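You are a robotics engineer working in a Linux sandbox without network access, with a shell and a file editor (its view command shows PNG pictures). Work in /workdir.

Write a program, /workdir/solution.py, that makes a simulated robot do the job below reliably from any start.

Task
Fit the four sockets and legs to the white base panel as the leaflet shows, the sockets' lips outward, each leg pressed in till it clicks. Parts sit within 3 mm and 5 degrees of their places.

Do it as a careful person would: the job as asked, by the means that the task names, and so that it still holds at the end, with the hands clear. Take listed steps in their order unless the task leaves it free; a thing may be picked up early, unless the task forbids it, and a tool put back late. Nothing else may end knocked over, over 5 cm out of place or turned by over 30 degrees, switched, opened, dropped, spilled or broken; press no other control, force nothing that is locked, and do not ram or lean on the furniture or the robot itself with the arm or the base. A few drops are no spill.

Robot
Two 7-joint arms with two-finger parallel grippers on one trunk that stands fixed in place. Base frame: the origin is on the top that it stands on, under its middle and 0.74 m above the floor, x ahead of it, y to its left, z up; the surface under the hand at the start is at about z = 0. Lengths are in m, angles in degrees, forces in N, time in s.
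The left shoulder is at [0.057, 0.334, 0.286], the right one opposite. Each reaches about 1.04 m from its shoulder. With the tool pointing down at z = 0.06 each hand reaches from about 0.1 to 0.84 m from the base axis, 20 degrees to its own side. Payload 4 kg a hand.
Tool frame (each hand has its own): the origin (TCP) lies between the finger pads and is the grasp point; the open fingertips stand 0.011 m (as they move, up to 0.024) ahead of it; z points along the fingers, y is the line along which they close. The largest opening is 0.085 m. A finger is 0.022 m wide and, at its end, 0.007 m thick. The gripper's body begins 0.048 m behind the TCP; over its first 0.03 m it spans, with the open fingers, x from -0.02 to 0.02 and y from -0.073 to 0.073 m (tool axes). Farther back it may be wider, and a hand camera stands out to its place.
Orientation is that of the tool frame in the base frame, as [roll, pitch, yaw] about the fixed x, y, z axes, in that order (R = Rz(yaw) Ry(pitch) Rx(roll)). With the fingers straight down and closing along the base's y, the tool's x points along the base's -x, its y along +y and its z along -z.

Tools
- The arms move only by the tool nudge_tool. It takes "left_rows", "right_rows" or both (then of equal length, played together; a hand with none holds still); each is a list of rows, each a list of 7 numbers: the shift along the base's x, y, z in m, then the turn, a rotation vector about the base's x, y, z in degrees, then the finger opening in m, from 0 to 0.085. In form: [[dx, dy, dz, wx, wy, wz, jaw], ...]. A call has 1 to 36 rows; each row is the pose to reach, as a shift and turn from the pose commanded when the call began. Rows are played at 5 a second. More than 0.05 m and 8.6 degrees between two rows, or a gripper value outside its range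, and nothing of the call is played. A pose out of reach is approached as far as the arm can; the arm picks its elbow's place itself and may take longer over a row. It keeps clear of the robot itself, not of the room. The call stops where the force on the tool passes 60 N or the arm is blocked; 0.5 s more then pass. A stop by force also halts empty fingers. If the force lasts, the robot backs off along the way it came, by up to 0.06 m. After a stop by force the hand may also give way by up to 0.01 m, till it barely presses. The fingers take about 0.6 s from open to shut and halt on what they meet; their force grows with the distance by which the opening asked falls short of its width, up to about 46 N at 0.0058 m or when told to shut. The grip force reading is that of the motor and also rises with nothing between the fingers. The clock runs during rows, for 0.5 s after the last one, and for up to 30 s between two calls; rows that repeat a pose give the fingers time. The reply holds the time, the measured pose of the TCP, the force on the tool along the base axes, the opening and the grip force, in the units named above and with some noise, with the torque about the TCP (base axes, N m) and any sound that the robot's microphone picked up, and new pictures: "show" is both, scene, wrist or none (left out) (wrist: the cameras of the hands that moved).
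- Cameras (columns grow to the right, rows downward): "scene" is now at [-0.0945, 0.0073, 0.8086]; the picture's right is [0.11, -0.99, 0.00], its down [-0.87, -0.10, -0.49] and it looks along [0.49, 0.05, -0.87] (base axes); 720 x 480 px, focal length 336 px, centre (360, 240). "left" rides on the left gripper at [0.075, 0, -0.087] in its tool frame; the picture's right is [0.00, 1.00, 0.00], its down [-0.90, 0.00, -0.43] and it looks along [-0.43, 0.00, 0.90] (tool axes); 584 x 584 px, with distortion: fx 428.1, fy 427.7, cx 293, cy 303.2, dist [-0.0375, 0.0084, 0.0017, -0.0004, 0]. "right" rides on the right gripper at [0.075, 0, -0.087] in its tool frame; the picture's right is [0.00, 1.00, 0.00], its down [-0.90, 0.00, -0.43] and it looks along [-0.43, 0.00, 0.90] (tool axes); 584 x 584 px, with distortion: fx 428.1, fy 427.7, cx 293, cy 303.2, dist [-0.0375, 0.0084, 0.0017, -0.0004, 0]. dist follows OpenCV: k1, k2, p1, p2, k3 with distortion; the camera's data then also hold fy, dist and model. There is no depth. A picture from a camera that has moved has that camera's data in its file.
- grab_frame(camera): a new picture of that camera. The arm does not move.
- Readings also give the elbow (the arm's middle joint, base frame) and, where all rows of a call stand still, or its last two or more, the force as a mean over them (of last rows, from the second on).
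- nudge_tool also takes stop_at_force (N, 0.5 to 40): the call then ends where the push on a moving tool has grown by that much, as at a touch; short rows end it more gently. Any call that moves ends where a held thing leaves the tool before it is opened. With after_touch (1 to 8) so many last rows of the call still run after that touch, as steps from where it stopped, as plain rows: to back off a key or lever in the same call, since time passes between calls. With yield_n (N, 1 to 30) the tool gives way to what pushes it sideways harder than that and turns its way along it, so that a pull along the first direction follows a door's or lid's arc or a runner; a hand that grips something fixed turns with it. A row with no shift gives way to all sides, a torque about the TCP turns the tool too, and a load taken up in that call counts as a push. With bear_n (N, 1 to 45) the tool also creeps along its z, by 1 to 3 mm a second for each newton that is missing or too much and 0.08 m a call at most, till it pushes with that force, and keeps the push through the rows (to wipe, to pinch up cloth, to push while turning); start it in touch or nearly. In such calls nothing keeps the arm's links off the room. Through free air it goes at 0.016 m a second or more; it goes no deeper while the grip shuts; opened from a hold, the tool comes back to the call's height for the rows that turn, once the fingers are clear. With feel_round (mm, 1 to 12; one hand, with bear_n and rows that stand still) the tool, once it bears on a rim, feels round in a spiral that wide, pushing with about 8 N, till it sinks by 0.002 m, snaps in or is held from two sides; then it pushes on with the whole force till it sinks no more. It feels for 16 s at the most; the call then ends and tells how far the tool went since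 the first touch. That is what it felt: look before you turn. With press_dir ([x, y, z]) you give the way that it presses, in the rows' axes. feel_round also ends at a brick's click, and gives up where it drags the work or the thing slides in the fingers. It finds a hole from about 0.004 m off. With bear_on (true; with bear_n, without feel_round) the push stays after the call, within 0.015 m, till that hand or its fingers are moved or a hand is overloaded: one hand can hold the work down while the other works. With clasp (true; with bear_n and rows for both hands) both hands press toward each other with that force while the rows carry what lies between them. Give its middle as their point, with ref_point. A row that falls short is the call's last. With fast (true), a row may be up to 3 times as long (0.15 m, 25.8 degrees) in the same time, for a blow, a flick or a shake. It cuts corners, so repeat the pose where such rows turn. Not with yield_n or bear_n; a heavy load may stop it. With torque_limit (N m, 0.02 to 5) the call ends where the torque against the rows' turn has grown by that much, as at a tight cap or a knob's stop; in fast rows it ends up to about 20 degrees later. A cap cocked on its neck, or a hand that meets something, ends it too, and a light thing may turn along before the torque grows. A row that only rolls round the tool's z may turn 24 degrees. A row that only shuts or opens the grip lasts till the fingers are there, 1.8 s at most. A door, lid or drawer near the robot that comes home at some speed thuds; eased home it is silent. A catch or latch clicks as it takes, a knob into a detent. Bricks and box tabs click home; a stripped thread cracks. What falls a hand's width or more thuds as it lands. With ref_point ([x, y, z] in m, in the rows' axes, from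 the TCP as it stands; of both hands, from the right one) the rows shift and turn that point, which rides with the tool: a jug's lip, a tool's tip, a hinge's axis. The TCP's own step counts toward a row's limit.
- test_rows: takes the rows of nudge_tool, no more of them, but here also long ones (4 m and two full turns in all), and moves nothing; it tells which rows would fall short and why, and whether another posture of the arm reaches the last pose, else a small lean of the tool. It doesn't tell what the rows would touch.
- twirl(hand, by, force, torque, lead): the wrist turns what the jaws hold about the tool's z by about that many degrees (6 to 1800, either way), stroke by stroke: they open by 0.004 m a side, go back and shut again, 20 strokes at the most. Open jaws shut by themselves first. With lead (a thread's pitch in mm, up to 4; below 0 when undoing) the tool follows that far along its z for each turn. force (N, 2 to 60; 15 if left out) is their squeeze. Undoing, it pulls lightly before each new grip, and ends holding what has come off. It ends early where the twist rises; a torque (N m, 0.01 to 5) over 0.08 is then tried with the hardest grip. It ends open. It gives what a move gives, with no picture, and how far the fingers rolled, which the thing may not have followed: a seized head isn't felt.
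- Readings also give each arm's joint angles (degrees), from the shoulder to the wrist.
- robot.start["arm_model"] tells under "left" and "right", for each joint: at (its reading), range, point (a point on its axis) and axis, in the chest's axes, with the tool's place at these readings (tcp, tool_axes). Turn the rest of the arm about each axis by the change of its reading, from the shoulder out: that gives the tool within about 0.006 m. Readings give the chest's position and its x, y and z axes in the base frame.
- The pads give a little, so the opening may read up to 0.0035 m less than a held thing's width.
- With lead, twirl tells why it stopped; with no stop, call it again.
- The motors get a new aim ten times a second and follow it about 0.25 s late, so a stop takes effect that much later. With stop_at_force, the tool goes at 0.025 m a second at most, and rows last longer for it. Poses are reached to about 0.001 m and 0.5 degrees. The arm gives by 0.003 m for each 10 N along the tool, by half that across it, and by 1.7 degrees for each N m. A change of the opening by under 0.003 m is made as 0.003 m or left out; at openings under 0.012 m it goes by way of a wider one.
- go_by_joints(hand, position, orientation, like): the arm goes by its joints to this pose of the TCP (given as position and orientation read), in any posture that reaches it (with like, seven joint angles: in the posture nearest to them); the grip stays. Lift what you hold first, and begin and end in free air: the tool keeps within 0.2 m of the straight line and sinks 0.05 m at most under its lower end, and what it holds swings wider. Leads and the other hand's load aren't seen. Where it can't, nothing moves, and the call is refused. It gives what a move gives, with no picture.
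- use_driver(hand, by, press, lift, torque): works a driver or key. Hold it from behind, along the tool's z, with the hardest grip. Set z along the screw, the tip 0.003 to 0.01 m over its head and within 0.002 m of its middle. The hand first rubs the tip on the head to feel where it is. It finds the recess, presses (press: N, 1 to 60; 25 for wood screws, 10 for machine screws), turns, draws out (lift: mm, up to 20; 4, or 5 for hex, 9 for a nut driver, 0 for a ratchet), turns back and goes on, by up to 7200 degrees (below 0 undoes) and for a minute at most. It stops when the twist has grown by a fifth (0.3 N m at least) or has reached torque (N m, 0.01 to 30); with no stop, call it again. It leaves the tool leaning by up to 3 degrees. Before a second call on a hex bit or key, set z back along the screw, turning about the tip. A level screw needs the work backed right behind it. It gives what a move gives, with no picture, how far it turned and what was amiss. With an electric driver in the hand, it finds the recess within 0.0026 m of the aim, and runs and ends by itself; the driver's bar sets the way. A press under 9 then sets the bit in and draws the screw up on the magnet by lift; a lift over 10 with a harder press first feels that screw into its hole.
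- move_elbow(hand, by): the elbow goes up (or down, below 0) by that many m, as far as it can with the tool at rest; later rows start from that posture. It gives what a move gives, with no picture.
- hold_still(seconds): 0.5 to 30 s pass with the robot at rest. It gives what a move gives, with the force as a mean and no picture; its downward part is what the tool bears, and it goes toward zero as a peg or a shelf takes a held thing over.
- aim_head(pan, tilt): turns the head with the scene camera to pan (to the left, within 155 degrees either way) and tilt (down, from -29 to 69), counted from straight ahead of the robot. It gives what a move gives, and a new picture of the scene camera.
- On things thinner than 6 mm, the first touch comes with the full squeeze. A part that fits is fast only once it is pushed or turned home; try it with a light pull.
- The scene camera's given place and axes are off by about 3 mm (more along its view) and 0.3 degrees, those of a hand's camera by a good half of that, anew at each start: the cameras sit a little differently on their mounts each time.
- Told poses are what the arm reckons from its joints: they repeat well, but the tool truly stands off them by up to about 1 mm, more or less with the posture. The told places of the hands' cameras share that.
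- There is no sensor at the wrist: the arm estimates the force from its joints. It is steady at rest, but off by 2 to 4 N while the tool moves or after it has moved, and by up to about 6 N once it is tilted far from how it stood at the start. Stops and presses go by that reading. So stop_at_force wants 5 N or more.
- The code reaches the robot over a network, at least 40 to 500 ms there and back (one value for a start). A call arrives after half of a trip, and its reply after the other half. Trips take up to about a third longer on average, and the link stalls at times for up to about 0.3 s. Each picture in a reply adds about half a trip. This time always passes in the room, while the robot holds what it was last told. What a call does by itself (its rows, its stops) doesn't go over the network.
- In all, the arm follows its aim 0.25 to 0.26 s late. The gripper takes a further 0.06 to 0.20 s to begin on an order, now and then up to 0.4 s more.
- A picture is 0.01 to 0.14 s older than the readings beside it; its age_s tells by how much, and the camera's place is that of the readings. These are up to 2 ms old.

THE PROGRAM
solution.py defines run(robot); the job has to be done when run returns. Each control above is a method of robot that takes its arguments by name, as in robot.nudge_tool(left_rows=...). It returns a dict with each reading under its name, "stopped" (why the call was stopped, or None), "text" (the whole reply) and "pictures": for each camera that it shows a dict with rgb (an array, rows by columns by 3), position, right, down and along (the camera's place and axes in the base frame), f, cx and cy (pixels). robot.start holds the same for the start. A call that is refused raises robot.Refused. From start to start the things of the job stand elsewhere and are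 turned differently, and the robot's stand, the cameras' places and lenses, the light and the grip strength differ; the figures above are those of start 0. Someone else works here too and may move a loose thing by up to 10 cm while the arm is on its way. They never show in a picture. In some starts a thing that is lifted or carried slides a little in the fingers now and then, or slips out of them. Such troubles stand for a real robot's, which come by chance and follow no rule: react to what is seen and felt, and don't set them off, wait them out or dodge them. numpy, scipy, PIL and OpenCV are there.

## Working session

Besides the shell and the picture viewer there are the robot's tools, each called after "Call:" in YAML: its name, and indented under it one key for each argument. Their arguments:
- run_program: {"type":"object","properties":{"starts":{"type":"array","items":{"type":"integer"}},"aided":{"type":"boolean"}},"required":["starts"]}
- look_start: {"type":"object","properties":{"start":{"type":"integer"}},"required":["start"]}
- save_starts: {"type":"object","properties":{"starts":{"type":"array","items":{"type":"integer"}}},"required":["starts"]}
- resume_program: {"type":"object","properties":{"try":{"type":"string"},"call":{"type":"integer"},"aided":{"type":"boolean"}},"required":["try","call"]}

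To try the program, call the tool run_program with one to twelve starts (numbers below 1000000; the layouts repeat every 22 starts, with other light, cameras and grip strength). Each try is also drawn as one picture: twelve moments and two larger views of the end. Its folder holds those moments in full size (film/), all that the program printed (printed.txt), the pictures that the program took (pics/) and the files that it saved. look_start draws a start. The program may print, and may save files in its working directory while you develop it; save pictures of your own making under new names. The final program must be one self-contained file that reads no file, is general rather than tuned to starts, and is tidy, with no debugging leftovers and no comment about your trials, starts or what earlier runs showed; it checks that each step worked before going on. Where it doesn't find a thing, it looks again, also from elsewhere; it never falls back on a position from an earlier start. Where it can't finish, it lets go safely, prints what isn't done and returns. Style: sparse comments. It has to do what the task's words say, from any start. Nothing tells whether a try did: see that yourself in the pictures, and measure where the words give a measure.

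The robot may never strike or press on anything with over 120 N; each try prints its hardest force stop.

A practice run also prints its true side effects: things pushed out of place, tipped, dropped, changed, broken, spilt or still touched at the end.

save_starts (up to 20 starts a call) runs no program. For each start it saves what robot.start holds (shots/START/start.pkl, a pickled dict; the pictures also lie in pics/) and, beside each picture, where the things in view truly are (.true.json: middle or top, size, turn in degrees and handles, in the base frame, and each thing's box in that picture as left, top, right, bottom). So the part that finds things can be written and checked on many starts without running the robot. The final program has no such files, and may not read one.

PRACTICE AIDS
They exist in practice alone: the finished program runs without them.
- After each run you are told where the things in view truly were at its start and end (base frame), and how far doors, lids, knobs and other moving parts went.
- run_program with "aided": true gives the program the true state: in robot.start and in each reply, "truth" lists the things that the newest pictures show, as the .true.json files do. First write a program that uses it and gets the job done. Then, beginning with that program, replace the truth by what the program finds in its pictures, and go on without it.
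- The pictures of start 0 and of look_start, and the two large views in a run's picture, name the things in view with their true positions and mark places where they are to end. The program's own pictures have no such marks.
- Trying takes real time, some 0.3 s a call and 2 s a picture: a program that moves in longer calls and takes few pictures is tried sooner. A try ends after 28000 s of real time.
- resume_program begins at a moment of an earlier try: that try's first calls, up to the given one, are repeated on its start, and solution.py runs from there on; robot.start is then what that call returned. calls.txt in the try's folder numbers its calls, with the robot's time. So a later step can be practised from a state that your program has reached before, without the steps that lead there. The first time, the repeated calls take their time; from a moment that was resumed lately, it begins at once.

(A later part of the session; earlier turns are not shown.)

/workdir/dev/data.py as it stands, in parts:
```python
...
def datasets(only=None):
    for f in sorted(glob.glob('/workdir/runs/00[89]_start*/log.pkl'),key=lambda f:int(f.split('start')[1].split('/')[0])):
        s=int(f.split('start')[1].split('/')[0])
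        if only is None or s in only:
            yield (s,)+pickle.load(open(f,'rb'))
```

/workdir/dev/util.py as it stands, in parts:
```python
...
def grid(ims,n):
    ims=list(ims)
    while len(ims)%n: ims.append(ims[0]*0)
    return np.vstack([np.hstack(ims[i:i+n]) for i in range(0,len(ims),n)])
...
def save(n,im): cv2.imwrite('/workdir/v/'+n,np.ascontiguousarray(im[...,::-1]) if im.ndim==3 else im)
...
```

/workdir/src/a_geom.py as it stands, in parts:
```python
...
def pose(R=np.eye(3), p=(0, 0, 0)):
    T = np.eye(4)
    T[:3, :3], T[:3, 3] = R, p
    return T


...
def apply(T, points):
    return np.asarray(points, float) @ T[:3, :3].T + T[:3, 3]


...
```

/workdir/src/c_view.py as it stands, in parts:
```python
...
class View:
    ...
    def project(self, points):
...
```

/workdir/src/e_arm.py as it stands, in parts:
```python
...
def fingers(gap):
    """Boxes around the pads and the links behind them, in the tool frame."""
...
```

```bash
cd /workdir; cat src/a_geom.py src/b_parts.py src/c_view.py src/e_arm.py
```

```text
"""Fit four sockets and four legs to a cabinet base panel."""
import cv2
import numpy as np
from scipy.optimize import least_squares
from scipy.spatial.transform import Rotation

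MM = 0.001
X, Y, Z = np.eye(3)


# ---------------------------------------------------------------- poses

def unit(v):
    v = np.asarray(v, float)
    return v / np.maximum(np.linalg.norm(v, axis=-1, keepdims=True), 1e-12)


def from_rotvec(w):
    return cv2.Rodrigues(np.array(w, float))[0]


def rotvec(R):
    return Rotation.from_matrix(R).as_rotvec()


def turn(axis, degrees):
    return from_rotvec(unit(axis) * np.radians(degrees))


def swing(a, b):
    """The smallest rotation that takes direction a to direction b."""
    w = np.cross(a, b)
    if np.linalg.norm(w) < 1e-9:
        return np.eye(3) if a @ b > 0 else turn(np.cross(a, [0.6, 0.8, 0.01]), 180)
    return from_rotvec(unit(w) * np.arctan2(np.linalg.norm(w), a @ b))


def angle(a, b):
    return np.degrees(np.arccos(np.clip(unit(a) @ unit(b), -1, 1)))


def pose(R=np.eye(3), p=(0, 0, 0)):
    T = np.eye(4)
    T[:3, :3], T[:3, 3] = R, p
    return T


def inverse(T):
    return pose(T[:3, :3].T, -T[:3, :3].T @ T[:3, 3])


def apply(T, points):
    return np.asarray(points, float) @ T[:3, :3].T + T[:3, 3]


def shifted(T, d):
    return pose(T[:3, :3], T[:3, 3] + d)


def nudged(T, step):
    """T shifted by step[:3] and turned about its origin by step[3:]."""
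    return pose(from_rotvec(step[3:]) @ T[:3, :3], T[:3, 3] + step[:3])


def difference(A, B):
    return np.r_[A[:3, 3] - B[:3, 3], rotvec(A[:3, :3] @ B[:3, :3].T)]


def apart(A, B):
    d = difference(A, B)
    return np.linalg.norm(d[:3]), np.degrees(np.linalg.norm(d[3:]))


def heading(v):
    return np.degrees(np.arctan2(v[1], v[0]))


# ---------------------------------------------------------------- shapes of the parts

def circle(r, x=0.0, y=0.0, n=40):
    a = np.arange(n) * 2 * np.pi / n
    return np.c_[x + r * np.cos(a), y + r * np.sin(a)]


def rectangle(x0, x1, y0, y1):
    return np.array([(x0, y0), (x1, y0), (x1, y1), (x0, y1)], float)


def rounded(corners, r):
    points = []
    for a, b, c in zip(np.roll(corners, 1, 0), corners, np.roll(corners, -1, 0)):
        u, v = unit(b - a), unit(c - b)
        bend = np.arccos(u @ v)
        centre = b - u * r * np.tan(bend / 2) + r * np.array([-u[1], u[0]])
        t = np.arctan2(-u[0], u[1]) + np.linspace(0, bend, 2 + int(bend * 1.5))
        points += list(centre + r * np.c_[np.cos(t), np.sin(t)])
    return np.array(points)


class Prism:
    """A convex outline, counter-clockwise, raised from z0 to z1. Given in mm."""

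    def __init__(self, outline, z0, z1, rims=(True, True), spacing=3.0):
        self.outline, self.z, self.rims = outline * MM, np.array([z0, z1]) * MM, rims
        side = np.roll(self.outline, -1, 0) - self.outline
        self.normals = unit(np.c_[side[:, 1], -side[:, 0], np.zeros(len(side))])
        offsets = (self.normals[:, :2] * self.outline).sum(1)
        self.planes = np.r_[self.normals, [-Z, Z]], np.r_[offsets, -self.z[0], self.z[1]]
        counts = np.maximum(np.round(np.linalg.norm(side, axis=1) / (spacing * MM)), 1).astype(int)
        self.side_of = np.repeat(np.arange(len(side)), counts)
        along = np.concatenate([(np.arange(n) + 0.5) / n for n in counts])
        self.rim = self.outline[self.side_of] + side[self.side_of] * along[:, None]
        self.levels = np.linspace(*self.z, int((z1 - z0) / spacing) + 3)[1:-1]
        self.corners = np.vstack([np.c_[self.outline, np.full(len(side), z)] for z in self.z])

    def edges(self, eye):
        """Points, tangents and outward directions of the edges that face the eye."""
        facing = self.normals @ eye > self.planes[1][:-2]
        found = []
        for z, up, wanted in zip(self.z, (-1, 1), self.rims):
            keep = (facing[self.side_of] | ((eye[2] - z) * up > 0)) & wanted
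            normals = self.normals[self.side_of[keep]]
            found.append((np.c_[self.rim[keep], np.full(keep.sum(), z)],
                          normals[:, [1, 0, 2]] * [-1, 1, 0], normals + up * Z))
        n = len(self.levels)
        for i in np.flatnonzero(facing != np.roll(facing, 1)):
            found.append((np.c_[np.tile(self.outline[i], (n, 1)), self.levels], np.tile(Z, (n, 1)),
                          np.tile(self.normals[i] + self.normals[i - 1], (n, 1))))
        return [np.vstack(column) for column in zip(*found)]

    def span(self, eye, points):
        """Where the rays from the eye through the points enter and leave; a point lies at 1."""
        normals, offsets = self.planes
        rate = (points - eye) @ normals.T
        t = (offsets - 0.15 * MM - normals @ eye) / np.where(np.abs(rate) < 1e-12, 1e-12, rate)
        return np.where(rate < 0, t, 0).max(1), np.where(rate >= 0, t, np.inf).min(1)

    def depth(self, points):
        """How far the points lie inside."""
        return (self.planes[1] - points @ self.planes[0].T).min(1)


class Shape:
    """Prisms, and mouths: chamfered holes (x, y, z, outer radius, inner radius, chamfer depth)."""

    def __init__(self, prisms, mouths=(), middle=(0, 0, 0)):
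        self.prisms, self.mouths, self.middle = prisms, np.array(mouths, float) * MM, np.array(middle) * MM
        self.corners = np.vstack([p.corners for p in prisms])

    def edges(self, eye):
        """Visible edge points, their directions across the line of sight, and which are outline."""
        found = [p.edges(eye) for p in self.prisms]
        ring = np.c_[circle(1), np.zeros(40)]
        for x, y, z, outer, inner, depth in self.mouths:
            if eye[2] > z:
                found.append((ring * outer + [x, y, z], np.cross(Z, ring), ring))
        points, tangents, outward = (np.vstack(column) for column in zip(*found))
        across = unit(np.cross(tangents, points - eye))
        across *= np.sign((across * outward).sum(1))[:, None]
        seen, outline = np.ones(len(points), bool), np.ones(len(points), bool)
        for p in self.prisms:
            near, far = p.span(eye, np.r_[points, points + across * 0.8 * MM])
            hit = (near < far).reshape(2, -1)
            seen &= ~(hit[0] & (near[:len(points)] < 1))
            outline &= ~hit[1]
        points, across, outline = points[seen], across[seen], outline[seen]
        for x, y, z, outer, inner, depth in self.mouths:
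            if eye[2] > z and depth:
                low = ring * inner + [x, y, z - depth]
                at_top = low + (eye - low) * depth / (eye[2] - z + depth)
                keep = np.hypot(at_top[:, 0] - x, at_top[:, 1] - y) < outer - 0.4 * MM
                points = np.r_[points, low[keep]]
                across = np.r_[across, unit(np.cross(np.cross(Z, ring), low - eye))[keep]]
                outline = np.r_[outline, np.zeros(keep.sum(), bool)]
        return points, across, outline


# Socket frame: origin under the plate on the tube's axis, x toward the lip, z up the tube.
TUBE_TOP, PLATE_TOP, PEG_LENGTH = 31 * MM, 5 * MM, 11 * MM
SOCKET = Shape([Prism(rounded(np.array([(-28.6, -28.6), (29.9, -28.6), (61.4, -17.7), (61.4, 17.7),
                                        (29.9, 28.6), (-28.6, 28.6)]), 5.2), 0.4, 4.6),
                Prism(circle(20.85), 4.6, 30.85, (False, True)),
                Prism(circle(7.2, -16, n=16), -10.6, 0.4, (True, False)),
                Prism(circle(4.8, 26, n=12), -10.6, 0.4, (True, False))],
               [(0, 0, 30.85, 16.7, 14.7, 2.1)], (12, 0, 9))

# Leg frame: origin in the middle of the foot's sole, z toward the spigot.
LEG_LENGTH, COLLAR_END = 105 * MM, 81 * MM
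LEG = Shape([Prism(circle(27), 0.4, 7.7),
             Prism(circle(11.5, n=24), 11.5, 29.4, (False, False)),
             Prism(circle(16.8, n=32), 29.4, 77.3, (True, False)),
             Prism(circle(17.75, n=32), 77.3, 81.2),
             Prism(circle(14.4, n=32), 81.2, 103.6, (False, True))], middle=(0, 0, 48))

# Panel frame: origin in the middle of the top face, y along the long side.
PANEL_TOP = 18 * MM
CORNERS = [(sx, sy) for sy in (1, -1) for sx in (-1, 1)]
HOLES = [(85 * sx, y * sy, 0, r, 0, 0) for sx, sy in CORNERS for y, r in ((133, 8.4), (175, 5.9))]
PANEL = Shape([Prism(rectangle(-130, 130, -200, 200), -18, 0, (False, True), 12)], HOLES)
SEATS = [pose(turn(Z, 90 * sy), (0.085 * sx, 0.149 * sy, 0)) for sx, sy in CORNERS]


# ---------------------------------------------------------------- pictures and model fitting

class View:
    def __init__(self, picture, mount=np.eye(4)):
        axes = np.array([picture["right"], picture["down"], picture["along"]], float).T
        self.told = pose(Rotation.from_matrix(axes).as_matrix(), picture["position"])
        self.T = self.told @ mount
        self.f = np.array([picture["f"], picture.get("fy", picture["f"])], float)
        self.centre = np.array([picture["cx"], picture["cy"]], float)
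        self.dist = np.array(picture.get("dist", np.zeros(5)), float)
        self.rgb = cv2.GaussianBlur(np.asarray(picture["rgb"], np.float32), (0, 0), 0.8)
        self.light = self.rgb.mean(2)
        tint = cv2.GaussianBlur(self.rgb[..., 2] - self.rgb[..., 0], (0, 0), 0.8)
        self.slopes = np.dstack([cv2.Sobel(c, cv2.CV_32F, dx, 1 - dx) / 8
                                 for dx in (1, 0) for c in (self.light, tint)])
        self.clear = np.ones(self.light.shape, np.uint8)
        self.clear[:3] = self.clear[-3:] = self.clear[:, :3] = self.clear[:, -3:] = 0

    def project(self, points):
        local = (np.atleast_2d(points) - self.T[:3, 3]) @ self.T[:3, :3]
        x, y = np.clip(local[:, :2] / np.maximum(local[:, 2:], 1e-3), -4, 4).T
        k1, k2, p1, p2, k3 = self.dist
        r = np.minimum(x * x + y * y, 2)
        gain = 1 + r * (k1 + r * (k2 + r * k3))
        return self.centre + self.f * np.c_[x * gain + 2 * p1 * x * y + p2 * (r + 2 * x * x),
                                            y * gain + 2 * p2 * x * y + p1 * (r + 2 * y * y)]

    def on_level(self, pixels, z):
        flat = (np.atleast_2d(pixels) - self.centre) / self.f
        flat = cv2.undistortPoints(flat[:, None].astype(float), np.eye(3), self.dist)[:, 0]
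        rays = np.c_[flat, np.ones(len(flat))] @ self.T[:3, :3].T
        return self.T[:3, 3] + rays * (z - self.T[2, 3]) / np.minimum(rays[:, 2:], -1e-3)

    def shows(self, pixels):
        u, v = np.round(pixels).astype(int).T
        return self.clear[np.clip(v, 0, self.clear.shape[0] - 1), np.clip(u, 0, self.clear.shape[1] - 1)] > 0

    def edges(self, shape, T):
        """The shape's edges that this view can show: points, pixels, normals, outline flags, scale."""
        points, across, outline = shape.edges(apply(inverse(T), self.T[:3, 3]))
        points, across = apply(T, points), across @ T[:3, :3].T
        pixels = self.project(points)
        along = unit(np.cross(across, points - self.T[:3, 3]))
        tangent = unit(self.project(points + along * 0.2 * MM) - pixels)
        normals = np.c_[tangent[:, 1], -tangent[:, 0]]
        scale = ((self.project(points + across * 0.2 * MM) - pixels) * normals).sum(1) / (0.2 * MM)
        normals *= np.sign(scale)[:, None]
        keep = self.shows(pixels) & (np.abs(scale) > 1)
        return points[keep], across[keep], pixels[keep], normals[keep], outline[keep], np.abs(scale[keep])


def sample(image, pixels, normals, steps):
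    at = (pixels[:, None] + normals[:, None] * steps[:, None]).astype(np.float32)
    return cv2.remap(image, at[..., 0], at[..., 1], cv2.INTER_LINEAR, borderMode=cv2.BORDER_REPLICATE)


def nearest_edges(view, pixels, normals, reach):
    """Offset in pixels along each normal to the likeliest edge, and that edge's weight."""
    steps = np.arange(-np.ceil(reach) - 1, np.ceil(reach) + 1.1, 0.5)
    slopes = sample(view.slopes, pixels, normals, steps)
    nx, ny = normals[:, :1, None], normals[:, 1:, None]
    across = np.linalg.norm(slopes[..., :2] * nx + slopes[..., 2:] * ny, axis=2)
    aslant = np.linalg.norm(slopes[..., :2] * ny - slopes[..., 2:] * nx, axis=2)
    level = sample(view.light, pixels, normals, steps).mean(1, keepdims=True) + 25
    before, here, after = across[:, :-2], across[:, 1:-1], across[:, 2:]
    strength = np.maximum(here - 1.5 * aslant[:, 1:-1] - 0.35, 0) / level
    weight = np.where((here >= before) & (here > after), strength / (strength + 0.015), 0)
    best = (weight * np.exp(-(steps[1:-1] / reach) ** 2)).argmax(1)
    i = np.arange(len(pixels)), best
    fine = 0.25 * (before[i] - after[i]) / np.minimum(before[i] - 2 * here[i] + after[i], -1e-6)
    return steps[1:-1][best] + np.clip(fine, -0.25, 0.25), weight[i]


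# ---------------------------------------------------------------- arms

OPEN = 0.085
FLIP = np.diag([1.0, -1.0, -1.0])
CAMERA_AT = np.array([0.075, 0, -0.087])


def tip(gap):
    """How far the fingertips stand ahead of the TCP."""
    return np.sqrt(0.05715 ** 2 - (gap / 2 - 0.005) ** 2) - 0.0327


def fingers(gap):
    """Boxes around the pads and the links behind them, in the tool frame."""
    half, end = gap / 2, tip(gap)
    return [np.array([(x, side * y, z) for x in (-wide, wide) for y, z in section])
            for side in (-1, 1)
            for wide, section in ((0.011, [(half, end), (half + 0.007, end), (half, end - 0.038),
                                           (half + 0.017, end - 0.034)]),
                                  (0.019, [(half + 0.004, end - 0.036), (half + 0.029, end - 0.044),
                                           (0.012, -0.07), (max(half + 0.03, 0.055), -0.07)]))]


def downward(twist):
    """Fingers straight down, with the camera's side toward the heading twist."""
    return turn(Z, twist) @ FLIP


def viewpoint(target, twist, slant, distance):
    """Tool pose whose camera sees the target, clear of the fingers, from slant degrees off vertical."""
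    R = turn(Z, twist) @ turn(Y, slant - 15) @ FLIP
    return pose(R, target - R @ (CAMERA_AT + distance * (turn(Y, -15) @ Z)))


def stretch(A, B, long_way=False):
    """Poses from A to B, one for each row, that lean and twist evenly and start and stop gently."""
    leans = [swing(-Z, T[:3, 2]) for T in (A, B)]
    t0, t1 = (heading(S.T @ T[:3, 0]) for S, T in zip(leans, (A, B)))
    twist = (t1 - t0 + 180) % 360 - 180
    if long_way:
        twist -= 360 * np.sign(twist)
    s0, s1 = (rotvec(S) for S in leans)
    shift = B[:3, 3] - A[:3, 3]
    size = max(np.linalg.norm(shift) / 0.04, (abs(twist) + np.degrees(np.linalg.norm(s1 - s0))) / 8)
    n = int(np.ceil(size + 1.3))
    speed = np.minimum(np.minimum(np.arange(n), np.arange(n)[::-1]) + 0.35, 1)
    return [pose(from_rotvec(s0 + (s1 - s0) * k) @ downward(t0 + twist * k), A[:3, 3] + shift * k)
            for k in np.cumsum(speed) / speed.sum()]


class Chain:
    """An arm's kinematics; it predicts the postures that nudge_tool takes."""

    def __init__(self, start, name):
        model, axes = start["arm_model"][name], np.array(start["chest axes"], float)
        self.zero = np.radians(model["at"])
        self.low, self.high = np.radians(model["range"]).T
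        self.points = np.array(model["point"]) @ axes + start["chest position"]
        self.axes = unit(np.array(model["axis"]) @ axes)
        self.tool = pose(Rotation.from_matrix((np.array(model["tool_axes"]) @ axes).T).as_matrix(),
                         model["tcp"] @ axes + start["chest position"])
        self.cross = np.array([np.cross(np.eye(3), a) for a in self.axes])

    def forward(self, q):
        d = (q - self.zero)[:, None, None]
        turns = np.eye(3) + np.sin(d) * self.cross + (1 - np.cos(d)) * (self.cross @ self.cross)
        R, t, points, axes = np.eye(3), np.zeros(3), np.empty((7, 3)), np.empty((7, 3))
        for i in range(7):
            points[i], axes[i] = R @ self.points[i] + t, R @ self.axes[i]
            R = R @ turns[i]
            t = points[i] - R @ self.points[i]
        return pose(R, t) @ self.tool, points, axes

    def slack(self, q):
        return np.degrees(np.minimum(q - self.low, self.high - q).min())

    def follow(self, q, poses):
        """The joint angles along the poses, or None where a joint runs out of travel."""
        postures, least = [], min(4.0, self.slack(q) - 1)
        for goal in poses:
            for _ in range(8):
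                T, points, axes = self.forward(q)
                error = np.r_[goal[:3, 3] - T[:3, 3], cv2.Rodrigues(goal[:3, :3] @ T[:3, :3].T)[0][:, 0]]
                J = np.r_[np.cross(axes, T[:3, 3] - points).T, axes.T]
                step = J.T @ np.linalg.solve(J @ J.T + 1e-4 * np.eye(6), error)
                q = q + step * min(1, 0.3 / max(np.abs(step).max(), 1e-9))
                if np.abs(error).max() < 0.004:
                    break
            else:
                return None
            if self.slack(q) < least:
                return None
            postures.append(q)
        return postures
```

```bash
cd /workdir; cat dev/util.py dev/data.py dev/collect_tail.py; sed -n 1,200p dev/geo.py
```

```text
import pickle,cv2,json,numpy as np
from scipy.spatial.transform import Rotation as Rot
def proj(p,X):
    X=np.atleast_2d(X)-p['position']
    x=X@p['right']/(X@p['along']); y=X@p['down']/(X@p['along'])
    if 'dist' in p:
        k1,k2,p1,p2,k3=p['dist']; r=x*x+y*y; g=1+r*(k1+r*(k2+r*k3))
        x,y=x*g+2*p1*x*y+p2*(r+2*x*x), y*g+p1*(r+2*y*y)+2*p2*x*y
    return np.c_[p['cx']+p['f']*x,p['cy']+p.get('fy',p['f'])*y]
def gam(im,g=0.55): return (255*(im/255.)**g).astype(np.uint8)
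def grid(ims,n):
    ims=list(ims)
    while len(ims)%n: ims.append(ims[0]*0)
    return np.vstack([np.hstack(ims[i:i+n]) for i in range(0,len(ims),n)])
def crop(im,c,h,s):
    M=np.array([[s,0,-(c[0]-h)*s],[0,s,-(c[1]-h)*s]],float)
    return cv2.warpAffine(im,M,(int(2*h*s),)*2,flags=cv2.INTER_CUBIC)
def save(n,im): cv2.imwrite('/workdir/v/'+n,np.ascontiguousarray(im[...,::-1]) if im.ndim==3 else im)
def loadpic(path):
    p={k:(np.array(v) if isinstance(v,list) else v) for k,v in json.load(open(path[:-4]+'.json')).items()}
    p['rgb']=cv2.imread(path)[...,::-1].copy(); return p
def ray(p,uv):
    uv=np.atleast_2d(np.array(uv,float))
    K=np.array([[p['f'],0,p['cx']],[0,p.get('fy',p['f']),p['cy']],[0,0,1]])
    n=cv2.undistortPoints(uv[:,None],K,np.array(p.get('dist',np.zeros(5)),float))[:,0]
    return n[:,:1]*p['right']+n[:,1:]*p['down']+p['along']
def back(p,uv,z):
    d=ray(p,uv); return p['position']+d*((z-p['position'][2])/d[:,2:])
import glob,pickle,sys
sys.path.insert(0,'/workdir/dev')
def datasets(only=None):
    for f in sorted(glob.glob('/workdir/runs/00[89]_start*/log.pkl'),key=lambda f:int(f.split('start')[1].split('/')[0])):
        s=int(f.split('start')[1].split('/')[0])
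        if only is None or s in only:
            yield (s,)+pickle.load(open(f,'rb'))
import pickle
def run(robot):
    last = robot.start; log = []
    truth = {(t['name'], tuple(t['centre'])): t for t in last['truth']}
    chains = {h: Chain(last, h) for h in ('left', 'right')}
    def tool(h): return pose(Rotation.from_euler('xyz', last[h + '_orientation'], degrees=True).as_matrix(), last[h + '_position'])
    def go(h, T, tag=None):
        nonlocal last
        A = tool(h); q = np.radians(last[h + '_joint angles'])
        for lw in (False, True):
            P = stretch(A, T, lw)
            if chains[h].follow(q, P): break
        else:
            print('no route', h, tag); return
        P = P + [P[-1]]
        while P:
            n = len(P) if len(P) <= 24 else 20
            rows = [[*map(float, d[:3]), *map(float, np.degrees(d[3:])), .085] for d in (difference(p, A) for p in P[:n])]
            A = P[n - 1]; P = P[n:]
            last = robot.nudge_tool(**{h + '_rows': rows}, **({'show': 'wrist'} if tag and not P else {}))
        if tag: log.append((h, tag, dict(last)))
    for h, s in (('left', 1), ('right', -1)):
        go(h, viewpoint(np.array([.47, .33 * s, 0]), -90 * s, 20, .46), 's0')
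        go(h, viewpoint(np.array([.47, .33 * s, 0]), 0, 5, .48), 's1')
        go(h, viewpoint(np.array([.47, .3 * s, 0]), 90 * s, 20, .46), 's2')
        pan = [t for t in truth.values() if 'panel' in t['name']][0]
        c = np.array(pan['centre']) + [0, .15 * s, .009]
        go(h, viewpoint(c, 90 * s, 15, .25), 'p0')
        go(h, viewpoint(c, -90 * s, 15, .25), 'p1')
        for t in truth.values():
            if 'socket' in t['name'] and t['centre'][1] * s > 0:
                go(h, viewpoint(np.array(t['centre']), -60 * s, 20, .26), 'k0')
                go(h, viewpoint(np.array(t['centre']), 60 * s, 20, .26), 'k1')
        go(h, pose(downward(0), (.42, .45 * s, .3)))
    pickle.dump((list(truth.values()), log), open('log.pkl', 'wb'))
import sys; sys.path.insert(0,'/workdir/dev')
exec(open('/workdir/src/a_geom.py').read()); exec(open('/workdir/src/c_view.py').read())
from util import *
np.set_printoptions(precision=2,suppress=True,linewidth=200)
def sock(g):
    x0,x1,xs,w,w1,rc,t,H,R,ro,ri,cd=g
    c=np.array([(x0,-w),(xs,-w),(x1,-w1),(x1,w1),(xs,w),(x0,w)],float)
    return Shape([Prism(rounded(c,rc),0,t),Prism(circle(R),t,H,(False,True)),Prism(circle(7.2,-16,n=20),-11,0,(True,False)),Prism(circle(4.8,26,n=16),-11,0,(True,False))],[(0,0,H,ro,ri,cd)])
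def leg(g):
    rf,z0,z1,rt,zb,rb,zc,rc,zs,rs,ze=g
    return Shape([Prism(circle(rf),z0,z1),Prism(circle(rt),z1+4,zb,(False,False)),Prism(circle(rb),zb,zc,(True,False)),Prism(circle(rc),zc,zs),Prism(circle(rs),zs,ze,(False,False))])
def draw(v,shape,T,c=None,h=125,s=2,im=None):
    P,A,uv,n,o,sc=v.edges(shape,T)
    if c is None: c=uv.mean(0)
    im=crop(gam(v.rgb.clip(0,255)),c,h,s)
    for q,k in zip((uv-c+h)*s,o): cv2.circle(im,tuple(int(x*8) for x in q),8,(255,0,0) if k else (255,255,0),-1,cv2.LINE_AA,3)
    return im
def bundle(views,make,g,T,free,reaches):
    g=np.array(g,float); mount=np.zeros(6); per=np.zeros((len(views),3))
    for reach in reaches:
        S=make(g); J=[];r=[];W=[]
        for vi,v in enumerate(views):
            v.T=shifted(v.told@nudged(np.eye(4),mount),per[vi])
            P,A,uv,n,o,sc=v.edges(S,T)
            d,w=nearest_edges(v,uv,n,reach); d=d/sc
            j=np.zeros((len(P),12+len(g)+3*len(views)))
            j[:,:3]=A; j[:,3:6]=np.cross(P-T[:3,3],A)
            j[:,6:9]=-A@v.T[:3,:3]; j[:,9:12]=-np.cross(P-v.T[:3,3],A)@v.T[:3,:3]
            j[:,12+len(g)+3*vi:12+len(g)+3*vi+3]=-A
            for k in free:
                g2=g.copy(); g2[k]+=.02
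                P2=v.edges(make(g2),T)[0]
                D=np.linalg.norm(P[:,None]-P2[None],axis=2); m=D.argmin(1)
                j[:,12+k]=((P2[m]-P)*A).sum(1)/.02*(D.min(1)<1e-4)
            w=w/(1+(d*sc/(.4*reach))**2)
            J.append(j);r.append(d);W.append(w)
        J=np.vstack(J);r=np.concatenate(r);W=np.concatenate(W)/(.5*MM)**2
        pr=np.r_[np.ones(3),np.ones(3),np.ones(3)/(2*MM)**2,np.ones(3)/.004**2,np.ones(len(g)),np.ones(per.size)/(.2*MM)**2]
        x0=np.r_[np.zeros(6),mount,np.zeros(len(g)),per.ravel()]
        x=np.linalg.solve(J.T@(J*W[:,None])+np.diag(pr),J.T@(W*r)-pr*x0)
        T=nudged(T,x[:6]); mount+=x[6:12]; g+=x[12:12+len(g)]; per+=x[12+len(g):].reshape(-1,3)
    print('g',g,'mount',mount[:3]*1000,np.degrees(mount[3:]),'T',T[:3,3]*1000,heading(T[:3,0]),T[:3,2]*57.3,'rms',np.sqrt((W*r*r).sum()/W.sum())*1000,'per',np.abs(per).max()*1000)
    return g,T
if __name__=='__main__':
    L=pickle.load(open('/workdir/runs/005_start0/log.pkl','rb'))
    V=[View(l['pictures']['left']) for l in L]
    g=[-28,63,29,29,19,4,5,31,21,16.7,14.8,2]
    T=pose(turn(Z,-128),[.4322,.2807,.025])
    g,T=bundle(V[:8],sock,g,T,[],[6,5,4,3])
    g,T=bundle(V[:8],sock,g,T,range(12),[4,3,3,2,2,2,1.5,1.5])
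    ims=[draw(v,sock(g),T) for v in (V[2],V[3],V[4],V[6])]
    gl=[26,0,8,11.5,28,16.5,78,18,82,14.5,103]
    Tl=pose(swing(Z,unit([-1,0,-.017])),[.6025,.295,.042])
    gl,Tl=bundle(V[8:13],leg,gl,Tl,[],[6,5,4,3])
    gl,Tl=bundle(V[8:13],leg,gl,Tl,[0,2,3,4,5,6,7,8,9],[4,3,3,2,2,2,1.5,1.5])
    ims+=[draw(v,leg(gl),Tl,h=147.06,s=1.7)[:500,:500] for v in V[8:13]]
    save('a.png',grid(ims,3))
```

View /workdir/start0/pics/000_scene.png

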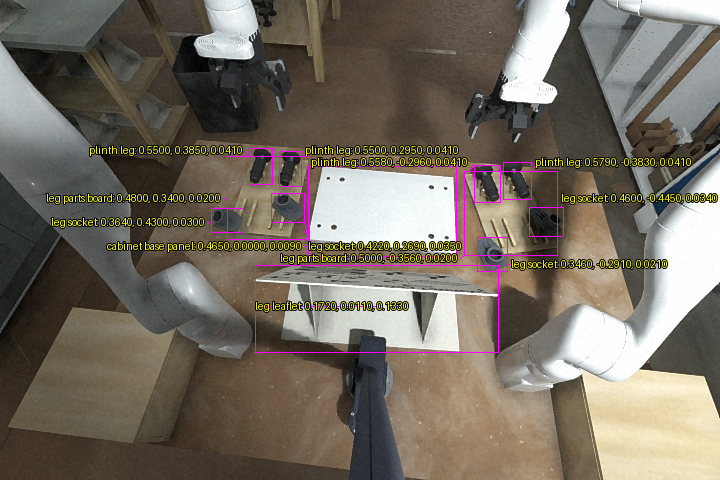

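```bash
cd /workdir; cat > /tmp/a.py <<'E'
import sys; sys.path.insert(0,'dev')
from util import *; from data import *
for s,truth,log in datasets([0,16]):
    for t in truth: print({k:v for k,v in t.items()})
    print([(h,tag) for h,tag,r in log])
    ims=[cv2.resize(r['pictures'][h]['rgb'],(400,400),interpolation=cv2.INTER_AREA) for h,tag,r in log]
    save('a%d.png'%s,grid(ims[:15],5))
    print(log[0][2].keys()); print(log[0][2]['text'])
    break
E
python3 /tmp/a.py
```

```text
{'name': 'cabinet base panel', 'centre': [0.465, 0.0, 0.009], 'size': [0.4, 0.26, 0.018], 'yaw': 90.0, 'tilt': 0, 'foot_top_z': [0.0, 0.018]}
{'name': 'leg socket', 'centre': [0.46, -0.445, 0.034], 'size': [0.091, 0.058, 0.042], 'yaw': 35.0, 'tilt': 13, 'foot_top_z': [0.007, 0.062]}
{'name': 'leg socket', 'centre': [0.346, -0.291, 0.021], 'size': [0.091, 0.058, 0.042], 'yaw': 19.0, 'tilt': 5, 'foot_top_z': [-0.002, 0.045]}
{'name': 'leg socket', 'centre': [0.422, 0.269, 0.035], 'size': [0.091, 0.058, 0.042], 'yaw': -128.0, 'tilt': 0, 'foot_top_z': [0.014, 0.056]}
{'name': 'leg socket', 'centre': [0.364, 0.43, 0.03], 'size': [0.091, 0.058, 0.042], 'yaw': -111.0, 'tilt': 26, 'foot_top_z': [-0.011, 0.071]}
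{'name': 'plinth leg', 'centre': [0.579, -0.383, 0.041], 'size': [0.053, 0.053, 0.105], 'yaw': 103.0, 'tilt': 91, 'foot_top_z': [0.014, 0.069]}
{'name': 'plinth leg', 'centre': [0.558, -0.296, 0.041], 'size': [0.053, 0.053, 0.105], 'yaw': 103.0, 'tilt': 91, 'foot_top_z': [0.014, 0.069]}
{'name': 'plinth leg', 'centre': [0.55, 0.295, 0.041], 'size': [0.053, 0.053, 0.105], 'yaw': 90.0, 'tilt': 91, 'foot_top_z': [0.014, 0.069]}
{'name': 'plinth leg', 'centre': [0.55, 0.385, 0.041], 'size': [0.053, 0.053, 0.105], 'yaw': 90.0, 'tilt': 91, 'foot_top_z': [0.014, 0.069]}
{'name': 'leg parts board', 'centre': [0.5, -0.356, 0.02], 'size': [0.18, 0.28, 0.04], 'yaw': 103.0, 'tilt': 0, 'foot_top_z': [0.0, 0.04]}
{'name': 'leg parts board', 'centre': [0.48, 0.34, 0.02], 'size': [0.18, 0.28, 0.04], 'yaw': 90.0, 'tilt': 0, 'foot_top_z': [0.0, 0.04]}
{'name': 'leg leaflet', 'centre': [0.172, 0.011, 0.133], 'size': [0.42, 0.193, 0.265], 'yaw': 92.0, 'tilt': 0, 'foot_top_z': [0.0, 0.265]}
[('left', 's0'), ('left', 's1'), ('left', 's2'), ('left', 'p0'), ('left', 'p1'), ('left', 'k0'), ('left', 'k1'), ('left', 'k0'), ('left', 'k1'), ('right', 's0'), ('right', 's1'), ('right', 's2'), ('right', 'p0'), ('right', 'p1'), ('right', 'k0'), ('right', 'k1'), ('right', 'k0'), ('right', 'k1')]
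dict_keys(['stopped', 'text', 'clock', 'left_position', 'left_orientation', 'left_ft_force', 'left_torque', 'left_finger_gap', 'left_grip_force', 'left_joint angles', 'left_elbow', 'right_position', 'right_orientation', 'right_ft_force', 'right_torque', 'right_finger_gap', 'right_grip_force', 'right_joint angles', 'right_elbow', "left joints allow a turn about the tool's z of", 'chest position', 'chest axes', 'head pan, tilt', 'truth', 'pictures'])
clock: 3.6
left_position: [0.4704, 0.255, 0.3525]
left_orientation: [-180.0, 5.0, -90.0]
left_ft_force: [0.3, 2.0, 0.7]
left_torque: [-0.18, 0.04, -0.05]
left_finger_gap: 0.0851
left_grip_force: 0.0
left_joint angles: [-16.2, 20.2, -43.9, 79.4, 18.4, 88.1, 62.8]
left_elbow: [0.194, 0.3761, 0.682]
right_position: [0.496, -0.2225, 0.2821]
right_orientation: [180.0, 0.1, -180.0]
right_ft_force: [-0.1, 0.0, 0.2]
right_torque: [-0.02, -0.01, 0.0]
right_finger_gap: 0.0851
right_grip_force: 0.0
right_joint angles: [-24.0, 33.7, -64.1, 84.5, 30.4, 80.7, 138.9]
right_elbow: [0.2651, -0.4311, 0.639]
left joints allow a turn about the tool's z of: [150.0, -250.0]
chest position: [-0.0002, 0.0001, 0.2859]
chest axes: [[1.0, 0.0, 0.0], [0.0, 1.0, 0.0], [0.0, 0.0, 1.0]]
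head pan, tilt: [6.4, 60.6]
```

View /workdir/v/a0.png

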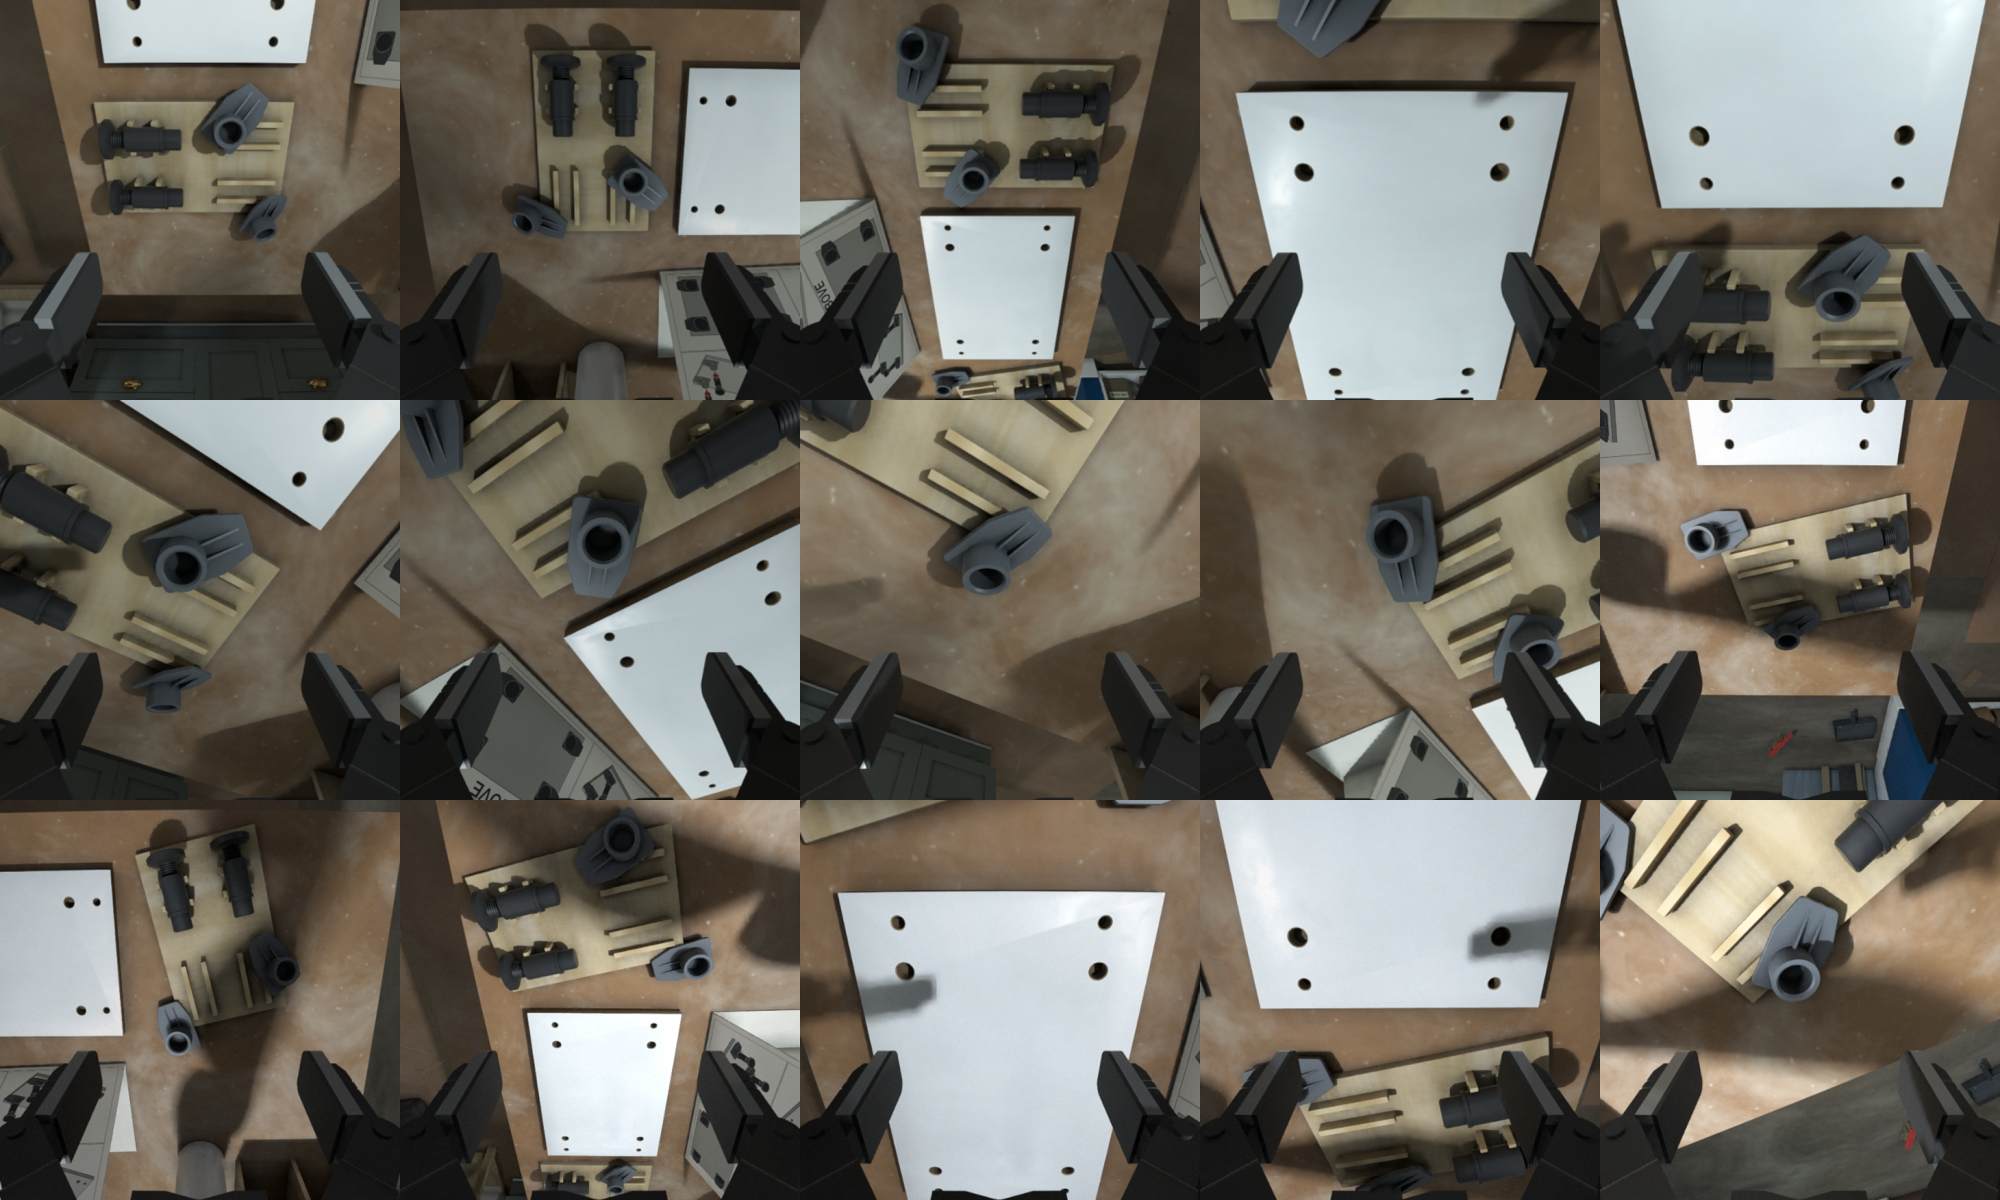

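```bash
cd /workdir; cat > dev/lib.py <<'E'
import sys,glob,pickle,time; sys.path.insert(0,'/workdir/dev')
for _f in sorted(glob.glob('/workdir/src/*.py')): exec(compile(open(_f).read(),_f,'exec'))
from util import *
from data import *
np.set_printoptions(precision=3,suppress=True,linewidth=200)
def toolpose(r,h): return pose(Rotation.from_euler('xyz', r[h + '_orientation'], degrees=True).as_matrix(), r[h + '_position'])
E
cat > /tmp/a.py <<'E'
exec(open('/workdir/dev/lib.py').read())
ims=[]
for f in ('006','007'):
    L=pickle.load(open(f'runs/{f}_start0/log.pkl','rb'))
    for i,r in enumerate(L):
        if 'left' not in r.get('pictures',{}): continue
        print(f,i,r['left_finger_gap'],r['left_position'],r['left_orientation'],list(r['pictures']))
E
python3 /tmp/a.py
```

```text
006 0 0.0665 [0.432, 0.2806, 0.1097] [180.0, 0.0, -128.1] ['left']
006 1 0.0665 [0.4328, 0.2815, 0.0551] [179.8, -0.1, -128.0] ['left']
006 2 0.041 [0.4319, 0.2804, 0.055] [-179.9, 0.2, -128.0] ['left']
006 3 0.041 [0.4315, 0.2809, 0.1004] [-179.9, 0.2, -127.9] ['left']
006 4 0.041 [0.4605, 0.1, 0.1496] [180.0, -0.2, -0.1] ['left']
006 7 0.041 [0.38, 0.1326, 0.09] [180.0, -0.2, 90.5] ['left']
006 8 0.041 [0.3804, 0.1333, 0.0641] [-180.0, -0.1, 89.9] ['left']
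006 9 0.0703 [0.3859, 0.1302, 0.0563] [-179.8, -0.1, 90.1] ['left']
006 10 0.0703 [0.3803, 0.1328, 0.1207] [-179.9, 0.1, 90.1] ['left']
006 11 0.0752 [0.6258, 0.2945, 0.1162] [179.8, -20.0, -179.8] ['left']
006 12 0.0752 [0.5987, 0.2948, 0.0426] [-180.0, -20.1, 179.8] ['left']
006 13 0.0528 [0.5997, 0.2954, 0.0429] [179.9, -20.0, -179.7] ['left']
006 14 0.0528 [0.5984, 0.2946, 0.0908] [179.9, -19.9, 179.8] ['left']
006 15 0.0528 [0.4998, 0.1989, 0.2207] [179.9, 69.9, 120.1] ['scene', 'left']
006 16 0.0528 [0.4219, 0.1573, 0.1793] [-179.9, 70.3, 119.5] ['scene', 'left']
007 0 0.041 [0.4499, 0.0503, 0.1211] [109.8, 0.0, -0.2] ['left']
007 4 0.041 [0.3796, 0.1497, 0.0899] [179.9, 0.1, 89.7] ['left']
007 5 0.041 [0.3796, 0.1494, 0.064] [179.9, 0.1, 90.1] ['left']
007 6 0.0699 [0.3765, 0.152, 0.0427] [-179.9, -0.2, 89.4] ['left']
007 7 0.0699 [0.3783, 0.1507, 0.1167] [-180.0, -0.1, 89.3] ['left']
007 8 0.0752 [0.6237, 0.2963, 0.1123] [179.8, 20.0, -0.8] ['left']
007 9 0.0752 [0.5968, 0.2958, 0.0377] [180.0, 19.7, -0.8] ['left']
007 10 0.0528 [0.5972, 0.2961, 0.0372] [180.0, 19.7, -0.8] ['left']
007 11 0.0528 [0.5968, 0.2963, 0.0874] [180.0, 19.7, -0.8] ['left']
007 12 0.0528 [0.4983, 0.2023, 0.197] [-177.7, -70.5, -92.3] ['scene', 'left']
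007 13 0.0528 [0.3776, 0.1499, 0.1671] [-177.8, -70.5, -92.3] ['scene', 'left']
007 14 0.0528 [0.3784, 0.1503, 0.15] [-177.9, -70.3, -92.3] ['scene', 'left']
007 15 0.0528 [0.3777, 0.1496, 0.1495] [-177.0, -69.9, -93.3] ['scene', 'left']
```

```bash
cd /workdir; cat > /tmp/a.py <<'E'
exec(open('/workdir/dev/lib.py').read())
ims=[]
L6=pickle.load(open(f'runs/006_start0/log.pkl','rb'));L7=pickle.load(open(f'runs/007_start0/log.pkl','rb'))
D=next(datasets([0]))[2]
for r in (D[3][2],L7[7],L7[4],L7[9],L7[11],L7[13]):
    v=View(r['pictures']['left']); T=toolpose(r,'left')
    im=gam(r['pictures']['left']['rgb']).copy()
    for b in fingers(r['left_finger_gap']):
        cv2.polylines(im,[cv2.convexHull(v.project(apply(T,b)).astype(np.int32))],True,(255,0,0),1)
    ims.append(im)
save('a.png',grid(ims,3))
E
python3 /tmp/a.py
```

```text
(no output)
```

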